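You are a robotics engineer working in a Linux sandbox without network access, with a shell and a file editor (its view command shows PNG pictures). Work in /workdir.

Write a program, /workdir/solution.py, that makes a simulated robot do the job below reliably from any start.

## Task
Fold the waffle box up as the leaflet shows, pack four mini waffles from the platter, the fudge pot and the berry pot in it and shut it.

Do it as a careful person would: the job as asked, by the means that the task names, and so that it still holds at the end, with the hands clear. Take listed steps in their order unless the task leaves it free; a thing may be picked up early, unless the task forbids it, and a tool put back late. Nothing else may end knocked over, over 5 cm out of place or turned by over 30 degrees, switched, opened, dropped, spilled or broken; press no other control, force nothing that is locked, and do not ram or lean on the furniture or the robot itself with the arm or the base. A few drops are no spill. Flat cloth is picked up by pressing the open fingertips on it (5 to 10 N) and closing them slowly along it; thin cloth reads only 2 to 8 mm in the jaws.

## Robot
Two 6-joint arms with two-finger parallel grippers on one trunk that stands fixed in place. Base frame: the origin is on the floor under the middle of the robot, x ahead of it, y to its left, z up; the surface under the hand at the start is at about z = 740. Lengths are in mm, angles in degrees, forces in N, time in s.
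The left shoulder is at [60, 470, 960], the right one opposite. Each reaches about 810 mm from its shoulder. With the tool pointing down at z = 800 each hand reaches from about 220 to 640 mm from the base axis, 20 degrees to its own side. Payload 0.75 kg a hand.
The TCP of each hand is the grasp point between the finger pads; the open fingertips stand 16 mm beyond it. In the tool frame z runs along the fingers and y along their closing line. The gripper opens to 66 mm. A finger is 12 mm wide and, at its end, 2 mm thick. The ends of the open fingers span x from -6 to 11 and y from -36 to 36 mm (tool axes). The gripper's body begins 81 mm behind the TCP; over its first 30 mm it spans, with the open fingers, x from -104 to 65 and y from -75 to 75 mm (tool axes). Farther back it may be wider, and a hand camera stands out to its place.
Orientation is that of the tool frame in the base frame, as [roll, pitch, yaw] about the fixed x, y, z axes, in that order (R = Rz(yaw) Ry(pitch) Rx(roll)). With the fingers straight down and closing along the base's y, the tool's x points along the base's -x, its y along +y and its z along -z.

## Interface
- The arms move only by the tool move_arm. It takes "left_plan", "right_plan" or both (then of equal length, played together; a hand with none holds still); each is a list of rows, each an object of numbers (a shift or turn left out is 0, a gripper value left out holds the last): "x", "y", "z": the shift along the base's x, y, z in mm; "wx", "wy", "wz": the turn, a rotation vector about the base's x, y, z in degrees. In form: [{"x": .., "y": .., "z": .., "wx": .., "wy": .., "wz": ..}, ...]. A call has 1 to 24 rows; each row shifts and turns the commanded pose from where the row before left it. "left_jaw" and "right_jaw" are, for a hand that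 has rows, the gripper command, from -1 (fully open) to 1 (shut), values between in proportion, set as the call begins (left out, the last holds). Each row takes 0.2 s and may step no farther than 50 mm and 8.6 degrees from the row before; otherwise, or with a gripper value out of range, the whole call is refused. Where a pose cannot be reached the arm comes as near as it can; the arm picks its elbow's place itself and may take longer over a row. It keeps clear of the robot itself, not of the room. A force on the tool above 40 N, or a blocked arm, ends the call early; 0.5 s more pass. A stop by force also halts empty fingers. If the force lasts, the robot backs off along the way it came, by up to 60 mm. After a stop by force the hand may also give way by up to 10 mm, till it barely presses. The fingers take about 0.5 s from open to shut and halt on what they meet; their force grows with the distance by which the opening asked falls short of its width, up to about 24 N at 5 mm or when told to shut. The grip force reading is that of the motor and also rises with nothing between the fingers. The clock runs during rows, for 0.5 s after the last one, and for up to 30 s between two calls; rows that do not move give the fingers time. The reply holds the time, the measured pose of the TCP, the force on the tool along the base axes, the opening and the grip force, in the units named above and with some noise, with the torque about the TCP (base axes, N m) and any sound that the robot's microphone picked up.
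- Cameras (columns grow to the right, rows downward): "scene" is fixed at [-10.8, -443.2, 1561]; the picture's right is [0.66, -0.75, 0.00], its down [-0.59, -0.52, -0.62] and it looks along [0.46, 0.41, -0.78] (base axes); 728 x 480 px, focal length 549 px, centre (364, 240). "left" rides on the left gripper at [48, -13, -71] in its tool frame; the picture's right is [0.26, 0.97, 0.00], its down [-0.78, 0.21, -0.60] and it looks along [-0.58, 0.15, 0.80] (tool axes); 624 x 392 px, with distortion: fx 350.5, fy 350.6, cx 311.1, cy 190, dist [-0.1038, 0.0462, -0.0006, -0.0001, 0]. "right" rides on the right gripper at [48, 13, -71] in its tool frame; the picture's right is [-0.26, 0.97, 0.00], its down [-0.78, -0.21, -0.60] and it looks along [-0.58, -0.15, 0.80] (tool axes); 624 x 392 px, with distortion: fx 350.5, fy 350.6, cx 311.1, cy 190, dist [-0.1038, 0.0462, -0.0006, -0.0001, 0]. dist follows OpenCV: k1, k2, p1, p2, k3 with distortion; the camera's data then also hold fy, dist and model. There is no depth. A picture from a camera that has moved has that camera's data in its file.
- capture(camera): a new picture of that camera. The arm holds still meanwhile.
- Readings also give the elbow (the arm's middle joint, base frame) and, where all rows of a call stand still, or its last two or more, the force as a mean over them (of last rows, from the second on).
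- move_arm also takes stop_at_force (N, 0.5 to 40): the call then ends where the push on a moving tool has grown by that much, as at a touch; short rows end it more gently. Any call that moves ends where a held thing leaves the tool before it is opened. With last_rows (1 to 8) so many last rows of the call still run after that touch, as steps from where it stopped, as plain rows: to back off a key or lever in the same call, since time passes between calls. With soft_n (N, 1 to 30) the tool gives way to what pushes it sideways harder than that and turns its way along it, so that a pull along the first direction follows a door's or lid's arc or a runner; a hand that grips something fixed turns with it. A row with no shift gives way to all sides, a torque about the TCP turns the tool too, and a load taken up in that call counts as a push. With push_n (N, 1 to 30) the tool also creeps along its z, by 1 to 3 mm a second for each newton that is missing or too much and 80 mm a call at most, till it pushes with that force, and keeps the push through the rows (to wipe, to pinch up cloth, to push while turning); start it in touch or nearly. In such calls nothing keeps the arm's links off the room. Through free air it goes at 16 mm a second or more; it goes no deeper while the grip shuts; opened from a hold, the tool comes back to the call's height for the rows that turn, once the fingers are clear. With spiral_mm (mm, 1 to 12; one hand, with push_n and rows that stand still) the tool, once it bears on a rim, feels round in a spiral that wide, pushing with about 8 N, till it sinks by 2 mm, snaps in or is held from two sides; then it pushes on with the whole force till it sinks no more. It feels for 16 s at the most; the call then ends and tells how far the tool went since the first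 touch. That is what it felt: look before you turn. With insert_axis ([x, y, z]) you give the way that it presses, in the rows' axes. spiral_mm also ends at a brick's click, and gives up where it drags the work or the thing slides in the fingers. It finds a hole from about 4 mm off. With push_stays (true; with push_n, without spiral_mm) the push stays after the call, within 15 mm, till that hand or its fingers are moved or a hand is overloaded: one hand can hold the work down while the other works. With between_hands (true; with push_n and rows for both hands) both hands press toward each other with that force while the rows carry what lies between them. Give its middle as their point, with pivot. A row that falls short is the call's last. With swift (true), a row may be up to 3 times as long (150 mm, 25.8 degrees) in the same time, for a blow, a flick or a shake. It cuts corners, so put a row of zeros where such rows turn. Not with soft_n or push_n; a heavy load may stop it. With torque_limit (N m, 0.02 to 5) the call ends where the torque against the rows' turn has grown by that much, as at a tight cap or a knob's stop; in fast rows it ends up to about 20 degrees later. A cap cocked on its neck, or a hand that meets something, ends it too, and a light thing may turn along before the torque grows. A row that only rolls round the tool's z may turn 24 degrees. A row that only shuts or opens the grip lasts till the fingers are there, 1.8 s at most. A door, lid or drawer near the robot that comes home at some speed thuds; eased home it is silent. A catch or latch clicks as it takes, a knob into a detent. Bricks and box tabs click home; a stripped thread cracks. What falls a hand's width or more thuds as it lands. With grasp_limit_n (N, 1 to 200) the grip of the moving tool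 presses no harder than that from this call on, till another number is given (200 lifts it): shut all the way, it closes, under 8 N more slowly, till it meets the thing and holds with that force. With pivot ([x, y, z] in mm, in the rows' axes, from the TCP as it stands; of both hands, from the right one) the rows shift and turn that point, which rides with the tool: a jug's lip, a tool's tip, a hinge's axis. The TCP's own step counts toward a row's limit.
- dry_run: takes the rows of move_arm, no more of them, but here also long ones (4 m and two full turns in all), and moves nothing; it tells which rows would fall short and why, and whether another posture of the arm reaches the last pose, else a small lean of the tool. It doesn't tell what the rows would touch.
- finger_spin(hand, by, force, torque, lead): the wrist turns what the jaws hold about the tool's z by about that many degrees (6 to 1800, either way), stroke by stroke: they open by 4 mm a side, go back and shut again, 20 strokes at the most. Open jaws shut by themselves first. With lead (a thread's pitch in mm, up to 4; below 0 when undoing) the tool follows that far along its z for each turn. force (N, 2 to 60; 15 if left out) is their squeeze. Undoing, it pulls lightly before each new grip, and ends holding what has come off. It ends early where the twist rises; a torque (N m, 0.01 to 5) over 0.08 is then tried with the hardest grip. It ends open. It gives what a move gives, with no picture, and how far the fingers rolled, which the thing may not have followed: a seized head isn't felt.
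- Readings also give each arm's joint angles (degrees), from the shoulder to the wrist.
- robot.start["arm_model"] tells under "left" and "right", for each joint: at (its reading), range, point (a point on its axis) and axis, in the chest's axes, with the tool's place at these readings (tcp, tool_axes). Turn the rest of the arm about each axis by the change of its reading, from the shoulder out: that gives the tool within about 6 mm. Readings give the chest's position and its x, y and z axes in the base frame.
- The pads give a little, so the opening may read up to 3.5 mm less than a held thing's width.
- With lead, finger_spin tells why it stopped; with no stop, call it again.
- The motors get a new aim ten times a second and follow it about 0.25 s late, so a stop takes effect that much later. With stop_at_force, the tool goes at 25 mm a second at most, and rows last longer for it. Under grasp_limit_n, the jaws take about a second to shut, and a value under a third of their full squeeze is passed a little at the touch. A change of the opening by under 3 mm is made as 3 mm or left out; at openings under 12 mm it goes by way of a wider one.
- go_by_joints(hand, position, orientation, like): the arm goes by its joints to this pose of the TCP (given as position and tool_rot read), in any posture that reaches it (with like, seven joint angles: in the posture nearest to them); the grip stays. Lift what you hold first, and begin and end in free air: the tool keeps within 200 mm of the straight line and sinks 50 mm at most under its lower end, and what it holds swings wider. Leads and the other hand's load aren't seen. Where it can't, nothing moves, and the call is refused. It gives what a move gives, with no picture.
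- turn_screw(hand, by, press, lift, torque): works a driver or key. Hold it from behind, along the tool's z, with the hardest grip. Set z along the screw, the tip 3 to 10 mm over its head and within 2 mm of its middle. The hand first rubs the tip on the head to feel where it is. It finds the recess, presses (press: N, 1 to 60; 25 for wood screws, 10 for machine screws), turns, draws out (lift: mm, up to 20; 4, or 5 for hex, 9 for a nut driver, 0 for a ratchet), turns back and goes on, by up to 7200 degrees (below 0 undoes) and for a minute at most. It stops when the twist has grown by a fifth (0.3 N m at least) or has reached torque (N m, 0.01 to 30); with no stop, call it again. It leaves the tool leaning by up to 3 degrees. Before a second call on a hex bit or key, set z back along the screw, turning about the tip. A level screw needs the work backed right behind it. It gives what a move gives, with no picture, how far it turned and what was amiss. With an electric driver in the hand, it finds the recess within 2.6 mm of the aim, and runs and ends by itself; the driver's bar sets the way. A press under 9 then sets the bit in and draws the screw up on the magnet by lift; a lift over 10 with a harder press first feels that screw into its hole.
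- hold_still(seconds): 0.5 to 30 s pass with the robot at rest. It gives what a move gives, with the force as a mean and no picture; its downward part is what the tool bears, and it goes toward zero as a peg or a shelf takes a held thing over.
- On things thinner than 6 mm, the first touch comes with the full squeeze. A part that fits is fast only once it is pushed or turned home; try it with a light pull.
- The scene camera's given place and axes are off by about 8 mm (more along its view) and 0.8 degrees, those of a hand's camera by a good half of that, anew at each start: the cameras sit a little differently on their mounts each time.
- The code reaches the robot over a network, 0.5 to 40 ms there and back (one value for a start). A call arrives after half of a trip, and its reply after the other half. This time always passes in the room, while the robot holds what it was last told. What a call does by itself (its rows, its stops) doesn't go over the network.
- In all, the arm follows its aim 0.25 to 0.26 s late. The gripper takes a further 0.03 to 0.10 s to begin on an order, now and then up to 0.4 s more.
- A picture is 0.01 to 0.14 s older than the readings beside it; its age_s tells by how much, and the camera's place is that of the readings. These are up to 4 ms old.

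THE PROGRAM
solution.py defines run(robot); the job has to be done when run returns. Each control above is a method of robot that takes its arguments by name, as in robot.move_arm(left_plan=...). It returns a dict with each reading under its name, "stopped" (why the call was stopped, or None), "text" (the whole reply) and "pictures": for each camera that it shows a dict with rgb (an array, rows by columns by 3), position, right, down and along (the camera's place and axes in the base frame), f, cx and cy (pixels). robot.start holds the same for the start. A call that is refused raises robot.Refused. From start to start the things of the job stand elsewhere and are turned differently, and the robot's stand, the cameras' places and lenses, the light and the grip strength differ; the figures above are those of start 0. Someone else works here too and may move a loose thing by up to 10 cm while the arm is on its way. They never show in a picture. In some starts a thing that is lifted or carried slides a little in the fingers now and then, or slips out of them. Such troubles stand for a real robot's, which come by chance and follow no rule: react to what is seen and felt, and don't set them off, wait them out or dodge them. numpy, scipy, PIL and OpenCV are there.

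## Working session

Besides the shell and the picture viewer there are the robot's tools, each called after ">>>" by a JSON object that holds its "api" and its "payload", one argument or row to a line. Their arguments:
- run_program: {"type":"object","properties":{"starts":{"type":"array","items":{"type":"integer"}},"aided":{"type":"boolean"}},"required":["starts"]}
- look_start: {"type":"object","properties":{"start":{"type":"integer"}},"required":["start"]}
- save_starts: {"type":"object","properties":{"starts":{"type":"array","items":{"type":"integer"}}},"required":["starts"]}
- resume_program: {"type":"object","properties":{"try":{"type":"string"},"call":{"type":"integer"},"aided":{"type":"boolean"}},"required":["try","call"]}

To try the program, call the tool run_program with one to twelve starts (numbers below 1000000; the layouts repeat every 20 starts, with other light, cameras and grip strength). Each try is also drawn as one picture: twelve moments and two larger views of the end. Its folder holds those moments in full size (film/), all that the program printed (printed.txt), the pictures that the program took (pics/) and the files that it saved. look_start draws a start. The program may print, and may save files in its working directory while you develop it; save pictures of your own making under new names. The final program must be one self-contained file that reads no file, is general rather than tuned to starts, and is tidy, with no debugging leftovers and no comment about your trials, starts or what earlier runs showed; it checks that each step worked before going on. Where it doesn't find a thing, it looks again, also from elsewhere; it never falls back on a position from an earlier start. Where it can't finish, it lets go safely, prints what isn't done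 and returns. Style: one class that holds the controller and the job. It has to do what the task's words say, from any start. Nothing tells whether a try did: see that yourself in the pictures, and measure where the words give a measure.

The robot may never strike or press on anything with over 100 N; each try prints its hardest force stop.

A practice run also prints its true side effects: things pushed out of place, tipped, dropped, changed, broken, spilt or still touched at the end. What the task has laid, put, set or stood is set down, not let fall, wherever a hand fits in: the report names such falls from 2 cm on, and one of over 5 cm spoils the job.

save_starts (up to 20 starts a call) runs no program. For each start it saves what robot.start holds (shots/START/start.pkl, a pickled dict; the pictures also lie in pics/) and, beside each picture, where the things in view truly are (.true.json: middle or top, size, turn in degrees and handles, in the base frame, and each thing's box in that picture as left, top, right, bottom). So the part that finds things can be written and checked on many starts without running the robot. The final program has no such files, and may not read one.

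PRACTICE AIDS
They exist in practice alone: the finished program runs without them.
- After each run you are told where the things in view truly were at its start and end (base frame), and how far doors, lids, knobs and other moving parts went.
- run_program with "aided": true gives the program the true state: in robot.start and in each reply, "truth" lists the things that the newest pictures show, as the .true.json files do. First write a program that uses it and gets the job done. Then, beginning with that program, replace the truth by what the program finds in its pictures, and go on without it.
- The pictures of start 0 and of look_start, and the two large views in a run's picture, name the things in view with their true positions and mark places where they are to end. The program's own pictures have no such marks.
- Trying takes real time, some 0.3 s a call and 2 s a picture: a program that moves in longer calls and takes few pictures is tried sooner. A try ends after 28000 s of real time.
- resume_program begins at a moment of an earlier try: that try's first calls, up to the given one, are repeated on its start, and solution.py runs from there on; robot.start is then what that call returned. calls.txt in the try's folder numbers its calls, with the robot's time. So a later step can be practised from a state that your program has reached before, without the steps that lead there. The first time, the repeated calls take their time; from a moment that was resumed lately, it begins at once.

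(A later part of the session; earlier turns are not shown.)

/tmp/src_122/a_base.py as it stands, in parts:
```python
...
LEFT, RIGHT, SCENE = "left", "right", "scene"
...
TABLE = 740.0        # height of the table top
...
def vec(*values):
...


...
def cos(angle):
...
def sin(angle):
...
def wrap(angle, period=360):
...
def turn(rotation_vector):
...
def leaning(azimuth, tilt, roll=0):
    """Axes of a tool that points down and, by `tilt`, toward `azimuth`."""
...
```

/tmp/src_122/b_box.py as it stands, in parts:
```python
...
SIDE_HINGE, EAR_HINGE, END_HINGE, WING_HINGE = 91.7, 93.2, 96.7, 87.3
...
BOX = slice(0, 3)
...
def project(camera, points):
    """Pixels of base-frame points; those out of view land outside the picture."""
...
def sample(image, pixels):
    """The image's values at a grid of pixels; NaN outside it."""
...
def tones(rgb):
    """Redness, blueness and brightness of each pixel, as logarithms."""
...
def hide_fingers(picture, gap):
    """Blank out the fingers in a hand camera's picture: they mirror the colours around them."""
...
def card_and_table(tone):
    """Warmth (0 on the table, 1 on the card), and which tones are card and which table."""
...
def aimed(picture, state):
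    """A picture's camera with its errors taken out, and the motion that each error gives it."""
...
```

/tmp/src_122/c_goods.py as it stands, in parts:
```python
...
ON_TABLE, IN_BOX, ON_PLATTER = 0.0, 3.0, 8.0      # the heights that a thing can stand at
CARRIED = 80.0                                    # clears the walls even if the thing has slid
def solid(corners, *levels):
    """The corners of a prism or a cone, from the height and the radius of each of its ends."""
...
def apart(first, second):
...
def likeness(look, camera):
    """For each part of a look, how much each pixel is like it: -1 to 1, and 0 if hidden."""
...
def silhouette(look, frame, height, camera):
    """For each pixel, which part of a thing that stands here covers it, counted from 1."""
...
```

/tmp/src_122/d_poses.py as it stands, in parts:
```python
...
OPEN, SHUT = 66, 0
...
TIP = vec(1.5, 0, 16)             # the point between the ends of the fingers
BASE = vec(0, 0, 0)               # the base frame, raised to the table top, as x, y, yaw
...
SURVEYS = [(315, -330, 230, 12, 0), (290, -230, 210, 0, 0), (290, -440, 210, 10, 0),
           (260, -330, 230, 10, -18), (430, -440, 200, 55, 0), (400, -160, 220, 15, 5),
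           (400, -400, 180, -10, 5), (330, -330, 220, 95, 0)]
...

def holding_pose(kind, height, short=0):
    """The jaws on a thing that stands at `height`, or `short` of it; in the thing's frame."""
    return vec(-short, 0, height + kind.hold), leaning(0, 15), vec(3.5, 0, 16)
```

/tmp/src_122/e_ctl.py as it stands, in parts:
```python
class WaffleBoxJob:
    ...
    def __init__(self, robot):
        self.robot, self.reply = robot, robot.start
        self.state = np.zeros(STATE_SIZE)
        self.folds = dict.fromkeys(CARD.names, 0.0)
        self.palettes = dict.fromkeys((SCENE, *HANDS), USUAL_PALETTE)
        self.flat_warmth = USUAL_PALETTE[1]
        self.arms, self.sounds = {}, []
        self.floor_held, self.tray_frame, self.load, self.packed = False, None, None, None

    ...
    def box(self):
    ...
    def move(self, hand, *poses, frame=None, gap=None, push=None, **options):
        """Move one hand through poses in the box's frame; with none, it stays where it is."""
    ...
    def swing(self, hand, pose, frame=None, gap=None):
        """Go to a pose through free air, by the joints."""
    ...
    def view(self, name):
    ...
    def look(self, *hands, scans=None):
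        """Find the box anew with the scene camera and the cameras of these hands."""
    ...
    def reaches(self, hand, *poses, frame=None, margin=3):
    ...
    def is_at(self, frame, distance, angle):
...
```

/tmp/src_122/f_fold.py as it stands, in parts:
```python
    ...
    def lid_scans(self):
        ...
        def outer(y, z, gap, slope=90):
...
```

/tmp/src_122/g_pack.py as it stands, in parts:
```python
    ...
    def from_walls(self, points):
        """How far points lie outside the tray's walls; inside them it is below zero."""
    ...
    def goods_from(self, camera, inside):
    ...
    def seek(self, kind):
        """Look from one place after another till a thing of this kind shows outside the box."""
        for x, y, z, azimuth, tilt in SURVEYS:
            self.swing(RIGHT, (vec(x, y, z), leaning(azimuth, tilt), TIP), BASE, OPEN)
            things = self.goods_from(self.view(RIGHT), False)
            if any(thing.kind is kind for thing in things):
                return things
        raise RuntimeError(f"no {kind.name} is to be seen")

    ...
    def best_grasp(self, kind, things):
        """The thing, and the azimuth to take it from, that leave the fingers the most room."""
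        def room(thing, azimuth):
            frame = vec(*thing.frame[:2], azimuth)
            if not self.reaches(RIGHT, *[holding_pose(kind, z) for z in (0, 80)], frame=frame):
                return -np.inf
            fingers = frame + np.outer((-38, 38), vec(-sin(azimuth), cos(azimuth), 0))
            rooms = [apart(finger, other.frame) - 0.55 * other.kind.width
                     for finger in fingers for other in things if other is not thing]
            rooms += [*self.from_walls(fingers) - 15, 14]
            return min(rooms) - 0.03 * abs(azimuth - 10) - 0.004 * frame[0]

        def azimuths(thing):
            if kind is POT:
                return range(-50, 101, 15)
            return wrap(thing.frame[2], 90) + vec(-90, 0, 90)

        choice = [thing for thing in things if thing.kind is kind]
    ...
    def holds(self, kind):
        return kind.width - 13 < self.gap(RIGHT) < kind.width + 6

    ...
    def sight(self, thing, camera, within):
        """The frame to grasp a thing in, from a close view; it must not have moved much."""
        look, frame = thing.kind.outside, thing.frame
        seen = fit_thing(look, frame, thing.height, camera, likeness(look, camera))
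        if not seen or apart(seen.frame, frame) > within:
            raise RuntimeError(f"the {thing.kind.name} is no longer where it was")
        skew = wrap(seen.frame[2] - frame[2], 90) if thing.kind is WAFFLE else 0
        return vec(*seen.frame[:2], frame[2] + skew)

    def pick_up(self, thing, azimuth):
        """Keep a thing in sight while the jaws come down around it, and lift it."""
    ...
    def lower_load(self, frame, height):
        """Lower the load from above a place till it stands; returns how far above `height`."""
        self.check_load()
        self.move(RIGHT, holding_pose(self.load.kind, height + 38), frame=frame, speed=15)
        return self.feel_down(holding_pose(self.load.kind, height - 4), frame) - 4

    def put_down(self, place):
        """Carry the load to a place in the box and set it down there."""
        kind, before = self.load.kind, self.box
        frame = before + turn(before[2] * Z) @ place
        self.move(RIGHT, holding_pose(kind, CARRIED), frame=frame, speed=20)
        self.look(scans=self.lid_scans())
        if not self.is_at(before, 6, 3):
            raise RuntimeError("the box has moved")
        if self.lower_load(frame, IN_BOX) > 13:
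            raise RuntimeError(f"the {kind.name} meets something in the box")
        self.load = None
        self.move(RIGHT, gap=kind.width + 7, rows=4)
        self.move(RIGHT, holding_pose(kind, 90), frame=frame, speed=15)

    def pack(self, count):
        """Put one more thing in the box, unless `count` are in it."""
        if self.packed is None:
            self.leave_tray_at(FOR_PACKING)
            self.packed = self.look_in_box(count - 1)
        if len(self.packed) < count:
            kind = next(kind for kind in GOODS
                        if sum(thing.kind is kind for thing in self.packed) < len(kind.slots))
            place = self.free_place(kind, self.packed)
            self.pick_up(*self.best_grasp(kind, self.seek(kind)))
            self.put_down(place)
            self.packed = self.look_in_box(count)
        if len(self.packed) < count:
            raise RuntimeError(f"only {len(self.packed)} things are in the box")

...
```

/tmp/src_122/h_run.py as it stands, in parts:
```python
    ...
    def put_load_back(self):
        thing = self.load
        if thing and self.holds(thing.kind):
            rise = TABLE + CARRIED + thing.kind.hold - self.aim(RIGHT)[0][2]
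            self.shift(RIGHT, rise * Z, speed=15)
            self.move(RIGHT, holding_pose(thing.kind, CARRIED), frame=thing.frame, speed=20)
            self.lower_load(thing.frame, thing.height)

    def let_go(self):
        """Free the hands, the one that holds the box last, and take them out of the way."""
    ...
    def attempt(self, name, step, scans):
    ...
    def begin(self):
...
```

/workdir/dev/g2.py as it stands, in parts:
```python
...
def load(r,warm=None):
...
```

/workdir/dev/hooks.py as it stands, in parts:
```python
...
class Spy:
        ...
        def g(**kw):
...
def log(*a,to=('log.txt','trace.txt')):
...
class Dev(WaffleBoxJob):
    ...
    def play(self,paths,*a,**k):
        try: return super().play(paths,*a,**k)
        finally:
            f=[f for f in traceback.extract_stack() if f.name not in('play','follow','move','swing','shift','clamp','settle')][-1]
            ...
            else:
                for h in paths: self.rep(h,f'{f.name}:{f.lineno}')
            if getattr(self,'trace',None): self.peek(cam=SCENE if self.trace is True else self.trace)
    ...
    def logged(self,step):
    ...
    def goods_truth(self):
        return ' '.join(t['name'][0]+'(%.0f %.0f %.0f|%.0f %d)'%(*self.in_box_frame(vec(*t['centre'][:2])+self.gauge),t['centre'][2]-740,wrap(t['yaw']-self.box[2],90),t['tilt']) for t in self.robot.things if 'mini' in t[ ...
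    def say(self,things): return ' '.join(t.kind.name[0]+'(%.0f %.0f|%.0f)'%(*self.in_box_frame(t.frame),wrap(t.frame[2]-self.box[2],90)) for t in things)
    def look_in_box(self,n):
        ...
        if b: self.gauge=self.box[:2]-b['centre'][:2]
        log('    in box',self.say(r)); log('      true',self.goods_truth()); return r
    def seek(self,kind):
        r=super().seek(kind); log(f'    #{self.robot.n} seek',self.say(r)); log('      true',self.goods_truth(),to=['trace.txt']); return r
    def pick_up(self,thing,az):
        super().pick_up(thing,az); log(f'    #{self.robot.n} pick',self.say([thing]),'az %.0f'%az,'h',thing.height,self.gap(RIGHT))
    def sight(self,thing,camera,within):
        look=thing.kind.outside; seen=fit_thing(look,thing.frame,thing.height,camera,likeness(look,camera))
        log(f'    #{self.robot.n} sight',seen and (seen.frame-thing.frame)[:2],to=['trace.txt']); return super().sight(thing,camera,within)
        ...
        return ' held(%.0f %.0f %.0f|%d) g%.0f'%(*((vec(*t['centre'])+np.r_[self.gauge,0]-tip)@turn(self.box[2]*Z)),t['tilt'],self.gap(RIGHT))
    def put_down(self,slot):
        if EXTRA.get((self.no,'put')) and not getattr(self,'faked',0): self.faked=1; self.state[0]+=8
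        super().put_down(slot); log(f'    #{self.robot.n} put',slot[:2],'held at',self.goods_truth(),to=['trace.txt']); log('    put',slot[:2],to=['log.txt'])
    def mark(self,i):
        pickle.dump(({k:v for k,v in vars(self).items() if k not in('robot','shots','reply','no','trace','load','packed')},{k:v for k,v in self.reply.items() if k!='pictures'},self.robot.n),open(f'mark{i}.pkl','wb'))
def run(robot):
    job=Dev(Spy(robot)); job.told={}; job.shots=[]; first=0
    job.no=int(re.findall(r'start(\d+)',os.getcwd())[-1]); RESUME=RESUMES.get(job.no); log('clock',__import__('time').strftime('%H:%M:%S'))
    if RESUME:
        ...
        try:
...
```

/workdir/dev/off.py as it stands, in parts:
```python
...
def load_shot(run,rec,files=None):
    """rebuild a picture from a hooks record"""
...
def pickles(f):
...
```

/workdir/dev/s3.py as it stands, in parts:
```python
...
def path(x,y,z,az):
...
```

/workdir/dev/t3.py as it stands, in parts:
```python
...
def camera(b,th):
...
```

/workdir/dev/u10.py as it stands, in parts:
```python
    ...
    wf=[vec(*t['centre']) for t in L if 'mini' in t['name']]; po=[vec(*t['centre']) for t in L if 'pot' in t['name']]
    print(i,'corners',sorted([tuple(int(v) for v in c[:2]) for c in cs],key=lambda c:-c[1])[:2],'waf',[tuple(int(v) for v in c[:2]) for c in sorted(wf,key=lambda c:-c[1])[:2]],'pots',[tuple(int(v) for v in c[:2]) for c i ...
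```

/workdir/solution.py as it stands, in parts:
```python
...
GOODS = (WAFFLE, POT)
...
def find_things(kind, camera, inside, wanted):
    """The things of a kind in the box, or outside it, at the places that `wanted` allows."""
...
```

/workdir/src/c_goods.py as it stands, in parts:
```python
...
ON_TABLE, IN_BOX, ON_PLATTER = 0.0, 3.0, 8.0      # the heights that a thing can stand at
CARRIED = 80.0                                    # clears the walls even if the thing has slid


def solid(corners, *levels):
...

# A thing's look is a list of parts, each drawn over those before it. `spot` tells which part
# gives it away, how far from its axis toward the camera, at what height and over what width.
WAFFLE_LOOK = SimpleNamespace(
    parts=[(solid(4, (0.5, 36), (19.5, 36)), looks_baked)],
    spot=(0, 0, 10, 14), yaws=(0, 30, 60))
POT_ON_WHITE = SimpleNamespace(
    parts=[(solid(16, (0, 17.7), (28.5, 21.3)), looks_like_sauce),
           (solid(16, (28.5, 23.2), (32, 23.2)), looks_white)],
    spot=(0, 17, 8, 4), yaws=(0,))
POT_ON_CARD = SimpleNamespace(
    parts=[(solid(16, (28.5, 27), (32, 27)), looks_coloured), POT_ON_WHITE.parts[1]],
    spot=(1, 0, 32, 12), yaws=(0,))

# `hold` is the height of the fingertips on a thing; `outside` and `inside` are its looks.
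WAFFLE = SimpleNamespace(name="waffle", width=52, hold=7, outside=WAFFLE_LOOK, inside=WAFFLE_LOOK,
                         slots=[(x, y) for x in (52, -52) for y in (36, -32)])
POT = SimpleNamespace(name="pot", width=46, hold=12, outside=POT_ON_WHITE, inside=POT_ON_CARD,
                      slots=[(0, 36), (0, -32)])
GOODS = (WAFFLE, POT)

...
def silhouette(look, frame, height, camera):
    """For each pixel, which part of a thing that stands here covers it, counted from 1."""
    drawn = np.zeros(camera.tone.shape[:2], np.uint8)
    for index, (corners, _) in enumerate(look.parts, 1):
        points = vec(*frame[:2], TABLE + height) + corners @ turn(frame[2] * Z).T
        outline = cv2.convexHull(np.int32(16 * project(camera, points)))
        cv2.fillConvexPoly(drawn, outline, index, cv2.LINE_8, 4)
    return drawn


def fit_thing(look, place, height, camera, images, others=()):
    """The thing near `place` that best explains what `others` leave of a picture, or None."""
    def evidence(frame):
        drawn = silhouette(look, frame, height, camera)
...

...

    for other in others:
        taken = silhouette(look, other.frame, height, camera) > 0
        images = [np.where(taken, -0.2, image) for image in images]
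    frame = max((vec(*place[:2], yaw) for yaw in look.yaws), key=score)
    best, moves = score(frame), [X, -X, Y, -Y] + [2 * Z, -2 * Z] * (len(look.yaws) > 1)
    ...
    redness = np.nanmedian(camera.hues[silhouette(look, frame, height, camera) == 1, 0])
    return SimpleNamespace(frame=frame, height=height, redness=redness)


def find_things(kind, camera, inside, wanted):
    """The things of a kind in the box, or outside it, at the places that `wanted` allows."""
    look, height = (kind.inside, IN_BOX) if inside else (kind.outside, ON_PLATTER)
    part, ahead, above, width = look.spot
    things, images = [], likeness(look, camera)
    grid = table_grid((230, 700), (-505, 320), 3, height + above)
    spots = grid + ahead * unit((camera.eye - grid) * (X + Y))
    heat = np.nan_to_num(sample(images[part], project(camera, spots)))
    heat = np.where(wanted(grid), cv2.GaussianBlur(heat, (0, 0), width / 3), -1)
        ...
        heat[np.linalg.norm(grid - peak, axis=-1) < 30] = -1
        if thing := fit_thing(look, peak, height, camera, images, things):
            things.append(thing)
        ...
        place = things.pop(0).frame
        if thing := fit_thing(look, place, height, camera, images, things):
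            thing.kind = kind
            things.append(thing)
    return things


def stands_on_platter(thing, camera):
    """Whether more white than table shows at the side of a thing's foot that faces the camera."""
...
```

```bash
cd /workdir && python3 - <<'E'
import re
def sub(path,pairs):
    s=open(path).read()
    for a,b in pairs:
        assert s.count(a)==1,(path,a,s.count(a))
        s=s.replace(a,b)
    open(path,'w').write(s)
sub('src/c_goods.py',[
('''# A thing's look is a list of parts, each drawn over those before it. `spot` tells which part
# gives it away, how far from its axis toward the camera, at what height and over what width.
WAFFLE_LOOK = SimpleNamespace(
    parts=[(solid(4, (0.5, 36), (19.5, 36)), looks_baked)],
    spot=(0, 0, 10, 14), yaws=(0, 30, 60))
POT_ON_WHITE = SimpleNamespace(
    parts=[(solid(16, (0, 17.7), (28.5, 21.3)), looks_like_sauce),
           (solid(16, (28.5, 23.2), (32, 23.2)), looks_white)],
    spot=(0, 17, 8, 4), yaws=(0,))
POT_ON_CARD = SimpleNamespace(
    parts=[(solid(16, (28.5, 27), (32, 27)), looks_coloured), POT_ON_WHITE.parts[1]],
    spot=(1, 0, 32, 12), yaws=(0,))

# `hold` is the height of the fingertips on a thing; `outside` and `inside` are its looks.
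WAFFLE = SimpleNamespace(name="waffle", width=52, hold=7, outside=WAFFLE_LOOK, inside=WAFFLE_LOOK,
                         slots=[(x, y) for x in (52, -52) for y in (36, -32)])
POT = SimpleNamespace(name="pot", width=46, hold=12, outside=POT_ON_WHITE, inside=POT_ON_CARD,
                      slots=[(0, 36), (0, -32)])
''','''# A thing's look is a list of parts, from its foot up. `spot` tells which part gives it away,
# how far from its axis toward the camera, at what height and over what width.
WAFFLE_LOOK = SimpleNamespace(
    parts=[(solid(4, (0.5, 36), (19.5, 36)), looks_baked)],
    spot=(0, 0, 10, 14), yaws=(0, 30, 60), tilt=0)
POT_ON_WHITE = SimpleNamespace(
    parts=[(solid(16, (0, 17.7), (28.5, 21.3)), looks_like_sauce),
           (solid(16, (28.5, 23.2), (32, 23.2)), looks_white)],
    spot=(0, 17, 8, 4), yaws=(0,), tilt=0)
POT_ON_CARD = SimpleNamespace(
    parts=[(solid(16, (28.5, 27), (32, 27)), looks_coloured), POT_ON_WHITE.parts[1]],
    spot=(1, 0, 32, 12), yaws=(0,), tilt=0)


def fallen_pot(tilt, yaws):
    """The look of a pot that has gone over by `tilt`, its lid toward its frame's x."""
    parts = [((corners - 16 * Z) @ turn(tilt * Y).T, test) for corners, test in POT_ON_WHITE.parts]
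    lowest = min(corners[:, 2].min() for corners, _ in parts)
    return SimpleNamespace(parts=[(corners - lowest * Z, test) for corners, test in parts],
                           spot=POT_ON_WHITE.spot, yaws=yaws, tilt=tilt)


FALLEN_POTS = [fallen_pot(180, (0,)),
               *(fallen_pot(79, yaw + vec(-30, 0, 30)) for yaw in range(0, 360, 90))]

# `hold` is the height of the fingertips on a thing; `outside` and `inside` list its looks.
WAFFLE = SimpleNamespace(name="waffle", width=52, hold=7,
                         outside=[WAFFLE_LOOK], inside=[WAFFLE_LOOK],
                         slots=[(x, y) for y in (36, -32) for x in (52, -52)])
POT = SimpleNamespace(name="pot", width=46, hold=12,
                      outside=[POT_ON_WHITE, *FALLEN_POTS], inside=[POT_ON_CARD],
                      slots=[(0, 36), (0, -32)])
'''),
('''    drawn = np.zeros(camera.tone.shape[:2], np.uint8)
    for index, (corners, _) in enumerate(look.parts, 1):
        points = vec(*frame[:2], TABLE + height) + corners @ turn(frame[2] * Z).T
        outline = cv2.convexHull(np.int32(16 * project(camera, points)))
''','''    drawn = np.zeros(camera.tone.shape[:2], np.uint8)
    foot, axes = vec(*frame[:2], TABLE + height), turn(frame[2] * Z)
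    from_below = (camera.eye - foot) @ axes @ turn(look.tilt * Y) @ Z < 0
    for index, (corners, _) in sorted(enumerate(look.parts, 1), reverse=bool(from_below)):
        outline = cv2.convexHull(np.int32(16 * project(camera, foot + corners @ axes.T)))
'''),
('''def fit_thing(look, place, height, camera, images, others=()):
    """The thing near `place` that best explains what `others` leave of a picture, or None."""
''','''def fit_look(look, place, height, camera, images):
    """The thing of this look, near `place`, that best explains a picture; or None."""
'''),
('''    for other in others:
        taken = silhouette(look, other.frame, height, camera) > 0
        images = [np.where(taken, -0.2, image) for image in images]
    frame = max(''','''    frame = max('''),
('''    return SimpleNamespace(frame=frame, height=height, redness=redness)
''','''    return SimpleNamespace(look=look, frame=frame, height=height, redness=redness, score=best)


def fit_thing(looks, place, height, camera, others=()):
    """The thing near `place` that best explains what `others` leave of a picture, or None."""
    images = likeness(looks[0], camera)
    for other in others:
        taken = silhouette(other.look, other.frame, other.height, camera) > 0
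        images = [np.where(taken, -0.2, image) for image in images]
    fits = [fit_look(look, place, height, camera, images) for look in looks]
    return max(filter(None, fits), key=lambda fit: fit.score, default=None)
'''),
('''    look, height = (kind.inside, IN_BOX) if inside else (kind.outside, ON_PLATTER)
    part, ahead, above, width = look.spot
    things, images = [], likeness(look, camera)
''','''    looks, height = (kind.inside, IN_BOX) if inside else (kind.outside, ON_PLATTER)
    things, (part, ahead, above, width) = [], looks[0].spot
'''),
('sample(images[part], project(camera, spots))','sample(likeness(looks[0], camera)[part], project(camera, spots))'),
('fit_thing(look, peak, height, camera, images, things)','fit_thing(looks, peak, height, camera, things)'),
('''fit_thing(look, place, height, camera, images, things):
            thing.kind = kind
''','''fit_thing(looks, place, height, camera, things):
            thing.kind, thing.lean = kind, USUAL_LEAN
'''),
('''def stands_on_platter(''','''def hide_floor(camera):
    """Blank out what lies beyond the table's green: the floor has the colours of a pot."""
    green = cv2.erode(np.uint8(card_and_table(camera.tone)[2]), np.ones((5, 5)))
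    if green.any():
        table = cv2.fillConvexPoly(green, cv2.convexHull(cv2.findNonZero(green)), 1)
        camera.hues[table == 0] = np.nan
    return camera


def stands_on_platter('''),
('''CARRIED = 80.0                                    # clears the walls even if the thing has slid
''','''CARRIED = 80.0                                    # clears the walls even if the thing has slid
USUAL_LEAN = 15.0                                 # of the hand that holds a thing
'''),
])
sub('src/d_poses.py',[('''def holding_pose(kind, height, short=0):
    """The jaws on a thing that stands at `height`, or `short` of it; in the thing's frame."""
    return vec(-short, 0, height + kind.hold), leaning(0, 15), vec(3.5, 0, 16)
''','''def holding_pose(thing, height, short=0):
    """The jaws on a thing that stands at `height`, or `short` of it; in the thing's frame."""
    return vec(-short, 0, height + thing.kind.hold), leaning(0, thing.lean), vec(3.5, 0, 16)
''')])
sub('src/e_ctl.py',[("self.arms, self.sounds = {}, []","self.arms, self.sounds, self.emptied = {}, [], []")])
sub('src/h_run.py',[("holding_pose(thing.kind, CARRIED)","holding_pose(thing, CARRIED)")])
s=open('src/g_pack.py').read()
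s=s.replace('holding_pose(kind,','holding_pose(thing,').replace('holding_pose(self.load.kind,','holding_pose(self.load,')
open('src/g_pack.py','w').write(s)
sub('src/g_pack.py',[
('self.goods_from(self.view(RIGHT), False)','self.goods_from(hide_floor(self.view(RIGHT)), False)'),
('''            if kind is POT:
                return range(-50, 101, 15)
            return wrap(thing.frame[2], 90) + vec(-90, 0, 90)
''','''            if len(thing.look.yaws) == 1:
                return range(-50, 101, 15)
            return wrap(thing.frame[2], 90) + vec(-90, 0, 90)
'''),
('kind.width - 13 <','kind.width - 18 <'),
('''        look, frame = thing.kind.outside, thing.frame
        seen = fit_thing(look, frame, thing.height, camera, likeness(look, camera))
''','''        frame, seen = thing.frame, fit_thing([thing.look], thing.frame, thing.height, camera)
'''),
("skew = wrap(seen.frame[2] - frame[2], 90) if thing.kind is WAFFLE else 0\n        return","skew = wrap(seen.frame[2] - frame[2], 90) if len(thing.look.yaws) > 1 else 0\n        return"),
('''    def put_down(self, place):
        """Carry the load to a place in the box and set it down there."""
        kind, before = self.load.kind, self.box
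        frame = before + turn(before[2] * Z) @ place
        self.move(RIGHT, holding_pose(thing, CARRIED), frame=frame, speed=20)
        self.look(scans=self.lid_scans())
        if not self.is_at(before, 6, 3):
            raise RuntimeError("the box has moved")
        if self.lower_load(frame, IN_BOX) > 13:
            raise RuntimeError(f"the {kind.name} meets something in the box")
        self.load = None
        self.move(RIGHT, gap=kind.width + 7, rows=4)
        self.move(RIGHT, holding_pose(thing, 90), frame=frame, speed=15)
''','''    def leave_load(self, frame, gap):
        thing, self.load = self.load, None
        self.move(RIGHT, gap=gap, rows=4)
        self.move(RIGHT, holding_pose(thing, 90), frame=frame, speed=15)

    def put_in_box(self, place):
        """Carry the load to a place in the box and set it down there."""
        thing, before = self.load, self.box
        frame = before + turn(before[2] * Z) @ place
        self.move(RIGHT, holding_pose(thing, CARRIED), frame=frame, speed=20)
        self.look(scans=self.lid_scans())
        if not self.is_at(before, 6, 3):
            raise RuntimeError("the box has moved")
        if self.lower_load(frame, IN_BOX) > 13:
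            raise RuntimeError(f"the {thing.kind.name} meets something in the box")
        self.leave_load(frame, thing.kind.width + 7)

    def help_pot_up(self, pot, azimuth, things):
        """Lay a fallen pot where a waffle stood; if it lies there already, turn it lid up."""
        spot = max(self.emptied, key=lambda old: min([self.from_walls(old.frame) - 80] + [
            apart(old.frame, other.frame) for other in things if other is not pot]))
        frame = vec(*spot.frame[:2], -45)
        lid = pot.frame[2] if pot.look.tilt < 180 else None
        if apart(pot.frame, frame) < 40 and (lid is None or abs(wrap(lid - frame[2])) < 20):
            pot.lean = -30
            self.pick_up(pot, frame[2] if lid is None else lid)
            pot.lean = 45
        else:
            self.pick_up(pot, azimuth)
            frame[2] += 0 if lid is None else azimuth - lid
        self.swing(RIGHT, holding_pose(pot, CARRIED), frame)
        self.lower_load(frame, spot.height)
        self.leave_load(frame, OPEN)

    def take(self, kind):
        """Find a thing of a kind and pick it up, the right way up."""
        for _ in range(6):
            things = self.seek(kind)
            thing, azimuth = self.best_grasp(kind, things)
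            if thing.look.tilt == 0:
                self.pick_up(thing, azimuth)
                self.emptied += [thing] * (kind is WAFFLE)
                return
            self.help_pot_up(thing, azimuth, things)
        raise RuntimeError("the pot cannot be stood up")
'''),
('''            self.pick_up(*self.best_grasp(kind, self.seek(kind)))
            self.put_down(place)
''','''            self.take(kind)
            self.put_in_box(place)
'''),
])
E
grep -n "holding_pose\|put_down" src/*.py | cut -c1-140; grep -l "" dev/*.py | xargs grep -ln "find_things\|fit_thing"; ls runs/119_start124 | head -20 | tr '\n' ' '; python3 - <<'E'
import sys; sys.path.insert(0,'/workdir/dev')
exec(open('/workdir/dev/off.py').read())
from collections import Counter
R=list(pickles('/workdir/runs/119_start124/shots.pkl')); print(Counter(r['by'] for r in R)); print(R[-1].keys())
E
```

```text
src/d_poses.py:140:def holding_pose(thing, height, short=0):
src/g_pack.py:56:            if not self.reaches(RIGHT, *[holding_pose(thing, z) for z in (0, 80)], frame=frame):
src/g_pack.py:107:        self.swing(RIGHT, holding_pose(thing, 130, 35), thing.frame, OPEN)
src/g_pack.py:108:        self.move(RIGHT, holding_pose(thing, 67, 35), frame=thing.frame)
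src/g_pack.py:113:        self.move(RIGHT, holding_pose(thing, 55), holding_pose(thing, 42), frame=thing.frame)
src/g_pack.py:116:        if self.feel_down(holding_pose(thing, thing.height - 1), thing.frame) > 3:
src/g_pack.py:122:        self.move(RIGHT, holding_pose(thing, CARRIED), frame=thing.frame, speed=15)
src/g_pack.py:128:        self.move(RIGHT, holding_pose(self.load, height + 38), frame=frame, speed=15)
src/g_pack.py:129:        return self.feel_down(holding_pose(self.load, height - 4), frame) - 4
src/g_pack.py:134:        self.move(RIGHT, holding_pose(thing, 90), frame=frame, speed=15)
src/g_pack.py:140:        self.move(RIGHT, holding_pose(thing, CARRIED), frame=frame, speed=20)
src/g_pack.py:161:        self.swing(RIGHT, holding_pose(pot, CARRIED), frame)
src/h_run.py:8:            self.move(RIGHT, holding_pose(thing, CARRIED), frame=thing.frame, speed=20)
dev/g3.py
dev/g5.py
dev/g6.py
dev/hooks.py
dev/p5.py
dev/p6.py
dev/p7.py
dev/q3.py
dev/s2.py
cal35.pkl calls.txt film film.png log.txt looks.pkl mark0.pkl mark1.pkl mark10.pkl mark11.pkl mark12.pkl mark13.pkl mark14.pkl mark15.pkl mark16.pkl mark17.pkl mark18.pkl mark19.pkl mark2.pkl mark20.pkl Counter({'look': 99, 'pick_up': 16, 'calibrate': 15, 'seek': 6})
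dict_keys(['name', 'eye', 'axes', 'focal', 'centre', 'distortion', 'joints', 'warmth', 'n', 'palette', 'gap', 'truth', 'state', 'by'])
```

```bash
cd /workdir && python3 - <<'E'
def sub(path,pairs):
    s=open(path).read()
    for a,b in pairs:
        assert s.count(a)==1,(path,a,s.count(a))
        s=s.replace(a,b)
    open(path,'w').write(s)
sub('src/g_pack.py',[
('''            pot.lean = 45
        else:
            self.pick_up(pot, azimuth)
            frame[2] += 0 if lid is None else azimuth - lid
        self.swing(RIGHT, holding_pose(pot, CARRIED), frame)
''','''            pot.lean = 45
            self.move(RIGHT, holding_pose(pot, CARRIED), frame=frame, spin=4)
        else:
            self.pick_up(pot, azimuth)
            frame[2] += 0 if lid is None else azimuth - lid
            self.swing(RIGHT, holding_pose(pot, CARRIED), frame)
'''),
('''            fingers = frame + np.outer((-38, 38), vec(-sin(azimuth), cos(azimuth), 0))
''','''            fingers = frame + vec((0, -38, 0), (0, 38, 0)) @ turn(-azimuth * Z)
            at_wall_top = [(x, y, 0) for x in (-30, 12) for y in (-53, 53)]
'''),
('''            rooms += [*self.from_walls(fingers) - 15, 14]
''','''            rooms += [*self.from_walls(frame + at_wall_top @ turn(-azimuth * Z)), 14]
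'''),
])
sub('dev/hooks.py',[
("look=thing.kind.outside; seen=fit_thing(look,thing.frame,thing.height,camera,likeness(look,camera))","seen=fit_thing([thing.look],thing.frame,thing.height,camera)"),
("def put_down(self,slot):","def put_in_box(self,slot):"),("super().put_down(slot)","super().put_in_box(slot)"),
("t.kind.name[0]+'(%.0f %.0f|%.0f)'%(*self.in_box_frame(t.frame),wrap(t.frame[2]-self.box[2],90))","t.kind.name[0]+'(%.0f %.0f|%.0f)'%(*self.in_box_frame(t.frame),wrap(t.frame[2]-self.box[2],90) if t.look.tilt==0 else t.frame[2])+(f'T{t.look.tilt}' if t.look.tilt else '')"),
("log('      true',self.goods_truth(),to=['trace.txt']); return r\n    def pick_up","log('      true',self.goods_truth()); return r\n    def pick_up"),
("'load','packed')}","'load','packed','emptied')}"),
])
E
cat > dev/extra.py <<'E'
EXTRA={}
class Pots(Dev):
    def goods_from(self,camera,inside):
        T=[t for t in super().goods_from(camera,inside) if not (t.kind is WAFFLE and t.frame[1]<-450)]
        for t in T: t.redness*=1 if self.no%2 else -1
        return T
    def in_box_frame(self,p): return p[...,:2]-self.box[:2]
    def gallery(self,name):
        for x,y,z,az,t in SURVEYS:
            self.swing(RIGHT,(vec(x,y,z),leaning(az,t),TIP),BASE,OPEN); self.view(RIGHT)
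        T=self.robot.truth[name]; log('  DROPPED',name,T['centre'],T['yaw'],T['tilt'],T['foot_top_z'])
        if T['tilt']>20: self.closer(T)
    def closer(self,T):
        for az in (-45,15,75):
            pose=vec(-60,0,110),leaning(0,5),TIP; f=vec(*T['centre'][:2],az)
            if self.reaches(RIGHT,pose,frame=f): self.swing(RIGHT,pose,f,OPEN); self.view(RIGHT)
def run(robot):
    job=Pots(Spy(robot)); job.told={}; job.shots=[]; job.trace=None
    job.no=int(re.findall(r'start(\d+)',os.getcwd())[-1]); rng=np.random.default_rng(job.no); name='fudge pot' if job.no%2 else 'berry pot'
    job.begin(); job.attempt('cal',job.logged(job.calibrate),None)
    def aside(x):
        job.take(WAFFLE); f=vec(x,-490,0); job.move(RIGHT,holding_pose(job.load,CARRIED),frame=f); job.lower_load(f,0); job.leave_load(f,60)
    try:
        for x in (530,465,400,335): job.attempt('aside',job.logged(partial(aside,x)),None)
        for k in range(3):
            log(f'== {k} #{job.robot.n} t{job.robot.t:.0f}')
            if not job.attempt('take',job.logged(partial(job.take,POT)),None): log('GAVE UP'); print('gave up'); return
            pot=job.load
            if k==2: job.let_go(); break
            f=vec(rng.uniform(380,500),rng.uniform(-340,-230),rng.uniform(-80,120))
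            real=k==0 and job.no%3==0
            if not real: pot.lean=rng.choice((-35,-30,50))
            if real: f[2]=pot.frame[2]
            try:
                job.swing(RIGHT,holding_pose(pot,80 if real else 60),f); job.load=None
                job.move(RIGHT,holding_pose(pot,80 if real else 60),frame=f+real*vec(-40,70,0),gap=OPEN,speed=20,rows=4)
            except RuntimeError as e: log('ERR drop',e); job.let_go()
            job.move(RIGHT,holding_pose(pot,130),frame=f); job.gallery(name)
        print('done')
    except Exception as e: log(*[f'{f.name}:{f.lineno}' for f in traceback.extract_tb(e.__traceback__)],repr(e)[:90]); print('FAILED',repr(e)[:90])
E
python3 dev/build.py dev && cat > dev/s4.py <<'E'
# regression: stored surveys of full runs with the new finder
exec(open('/workdir/dev/off.py').read())
def rebuild(run,rec):
    p=load_shot(run,rec); t=SimpleNamespace(**rec); t.tone=tones(p.rgb); hide_fingers(t,rec['gap'])
    p.hues=np.float32(t.tone-rec['palette'][0]-rec.get('flat',FLAT[run])*X); return aimed(p,rec['state'])
FLAT={}
def recs(run):
    R=list(pickles(f'/workdir/runs/{run}/shots.pkl')); FLAT[run]=np.median([r['warmth'] for r in R if r['by']=='calibrate']); return R
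if __name__=='__main__':
  for run in sys.argv[1:]:
    for r in recs(run):
        if r['by']!='seek': continue
        cam=hide_floor(rebuild(run,r)); box=r['state'][BOX]
        w=lambda g:np.abs((g[...,:2]-box[:2])@turn(box[2]*Z)[:2,:2]).max(-1)-SIDE_HINGE>20
        t0=time.time(); T=[t for k in GOODS for t in find_things(k,cam,False,w)]
        tr=[t for t in r['truth'] if ('pot' in t['name'] or 'mini' in t['name']) and w(vec(*t['centre']))]
        marg=[]
        for t in T:
            if t.kind is POT:
                a=fit_thing(FALLEN_POTS,t.frame,8,cam,[o for o in T if o is not t and o.kind is POT]); marg.append('%d/%d'%(t.score,a.score if a else 0))
        print(run,r['n'],len(tr),''.join(t.kind.name[0] if t.look.tilt==0 else 'T' for t in T),*marg,'%.1fs'%(time.time()-t0))
E
python3 dev/s4.py 119_start124 119_start125 119_start113
```

```text
1991 lines
119_start124 472 6 wwwwpp 248/0 282/0 0.8s
119_start124 528 5 wwwpp 246/0 287/0 0.7s
119_start124 586 4 wwpp 245/0 283/0 0.8s
119_start124 643 3 wpp 244/0 283/0 0.7s
119_start124 700 2 pp 247/0 284/0 0.7s
119_start124 756 1 p 290/0 0.3s
119_start125 465 6 wwwwpp 288/0 197/0 0.8s
119_start125 521 5 wwwpp 300/0 225/0 1.0s
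119_start125 578 4 wwpp 303/0 232/0 0.7s
119_start125 634 3 wpp 300/0 211/0 0.7s
119_start125 690 2 pp 289/0 209/0 0.7s
119_start125 746 1 p 297/0 0.3s
119_start113 471 6 wwwwpp 207/0 267/0 0.8s
119_start113 527 5 wwwpp 200/0 275/0 0.8s
119_start113 584 4 wwpp 196/0 271/0 0.7s
119_start113 641 3 wpp 196/0 276/0 0.7s
119_start113 696 2 pp 211/0 273/0 0.7s
119_start113 753 1 p 269/0 0.3s
```

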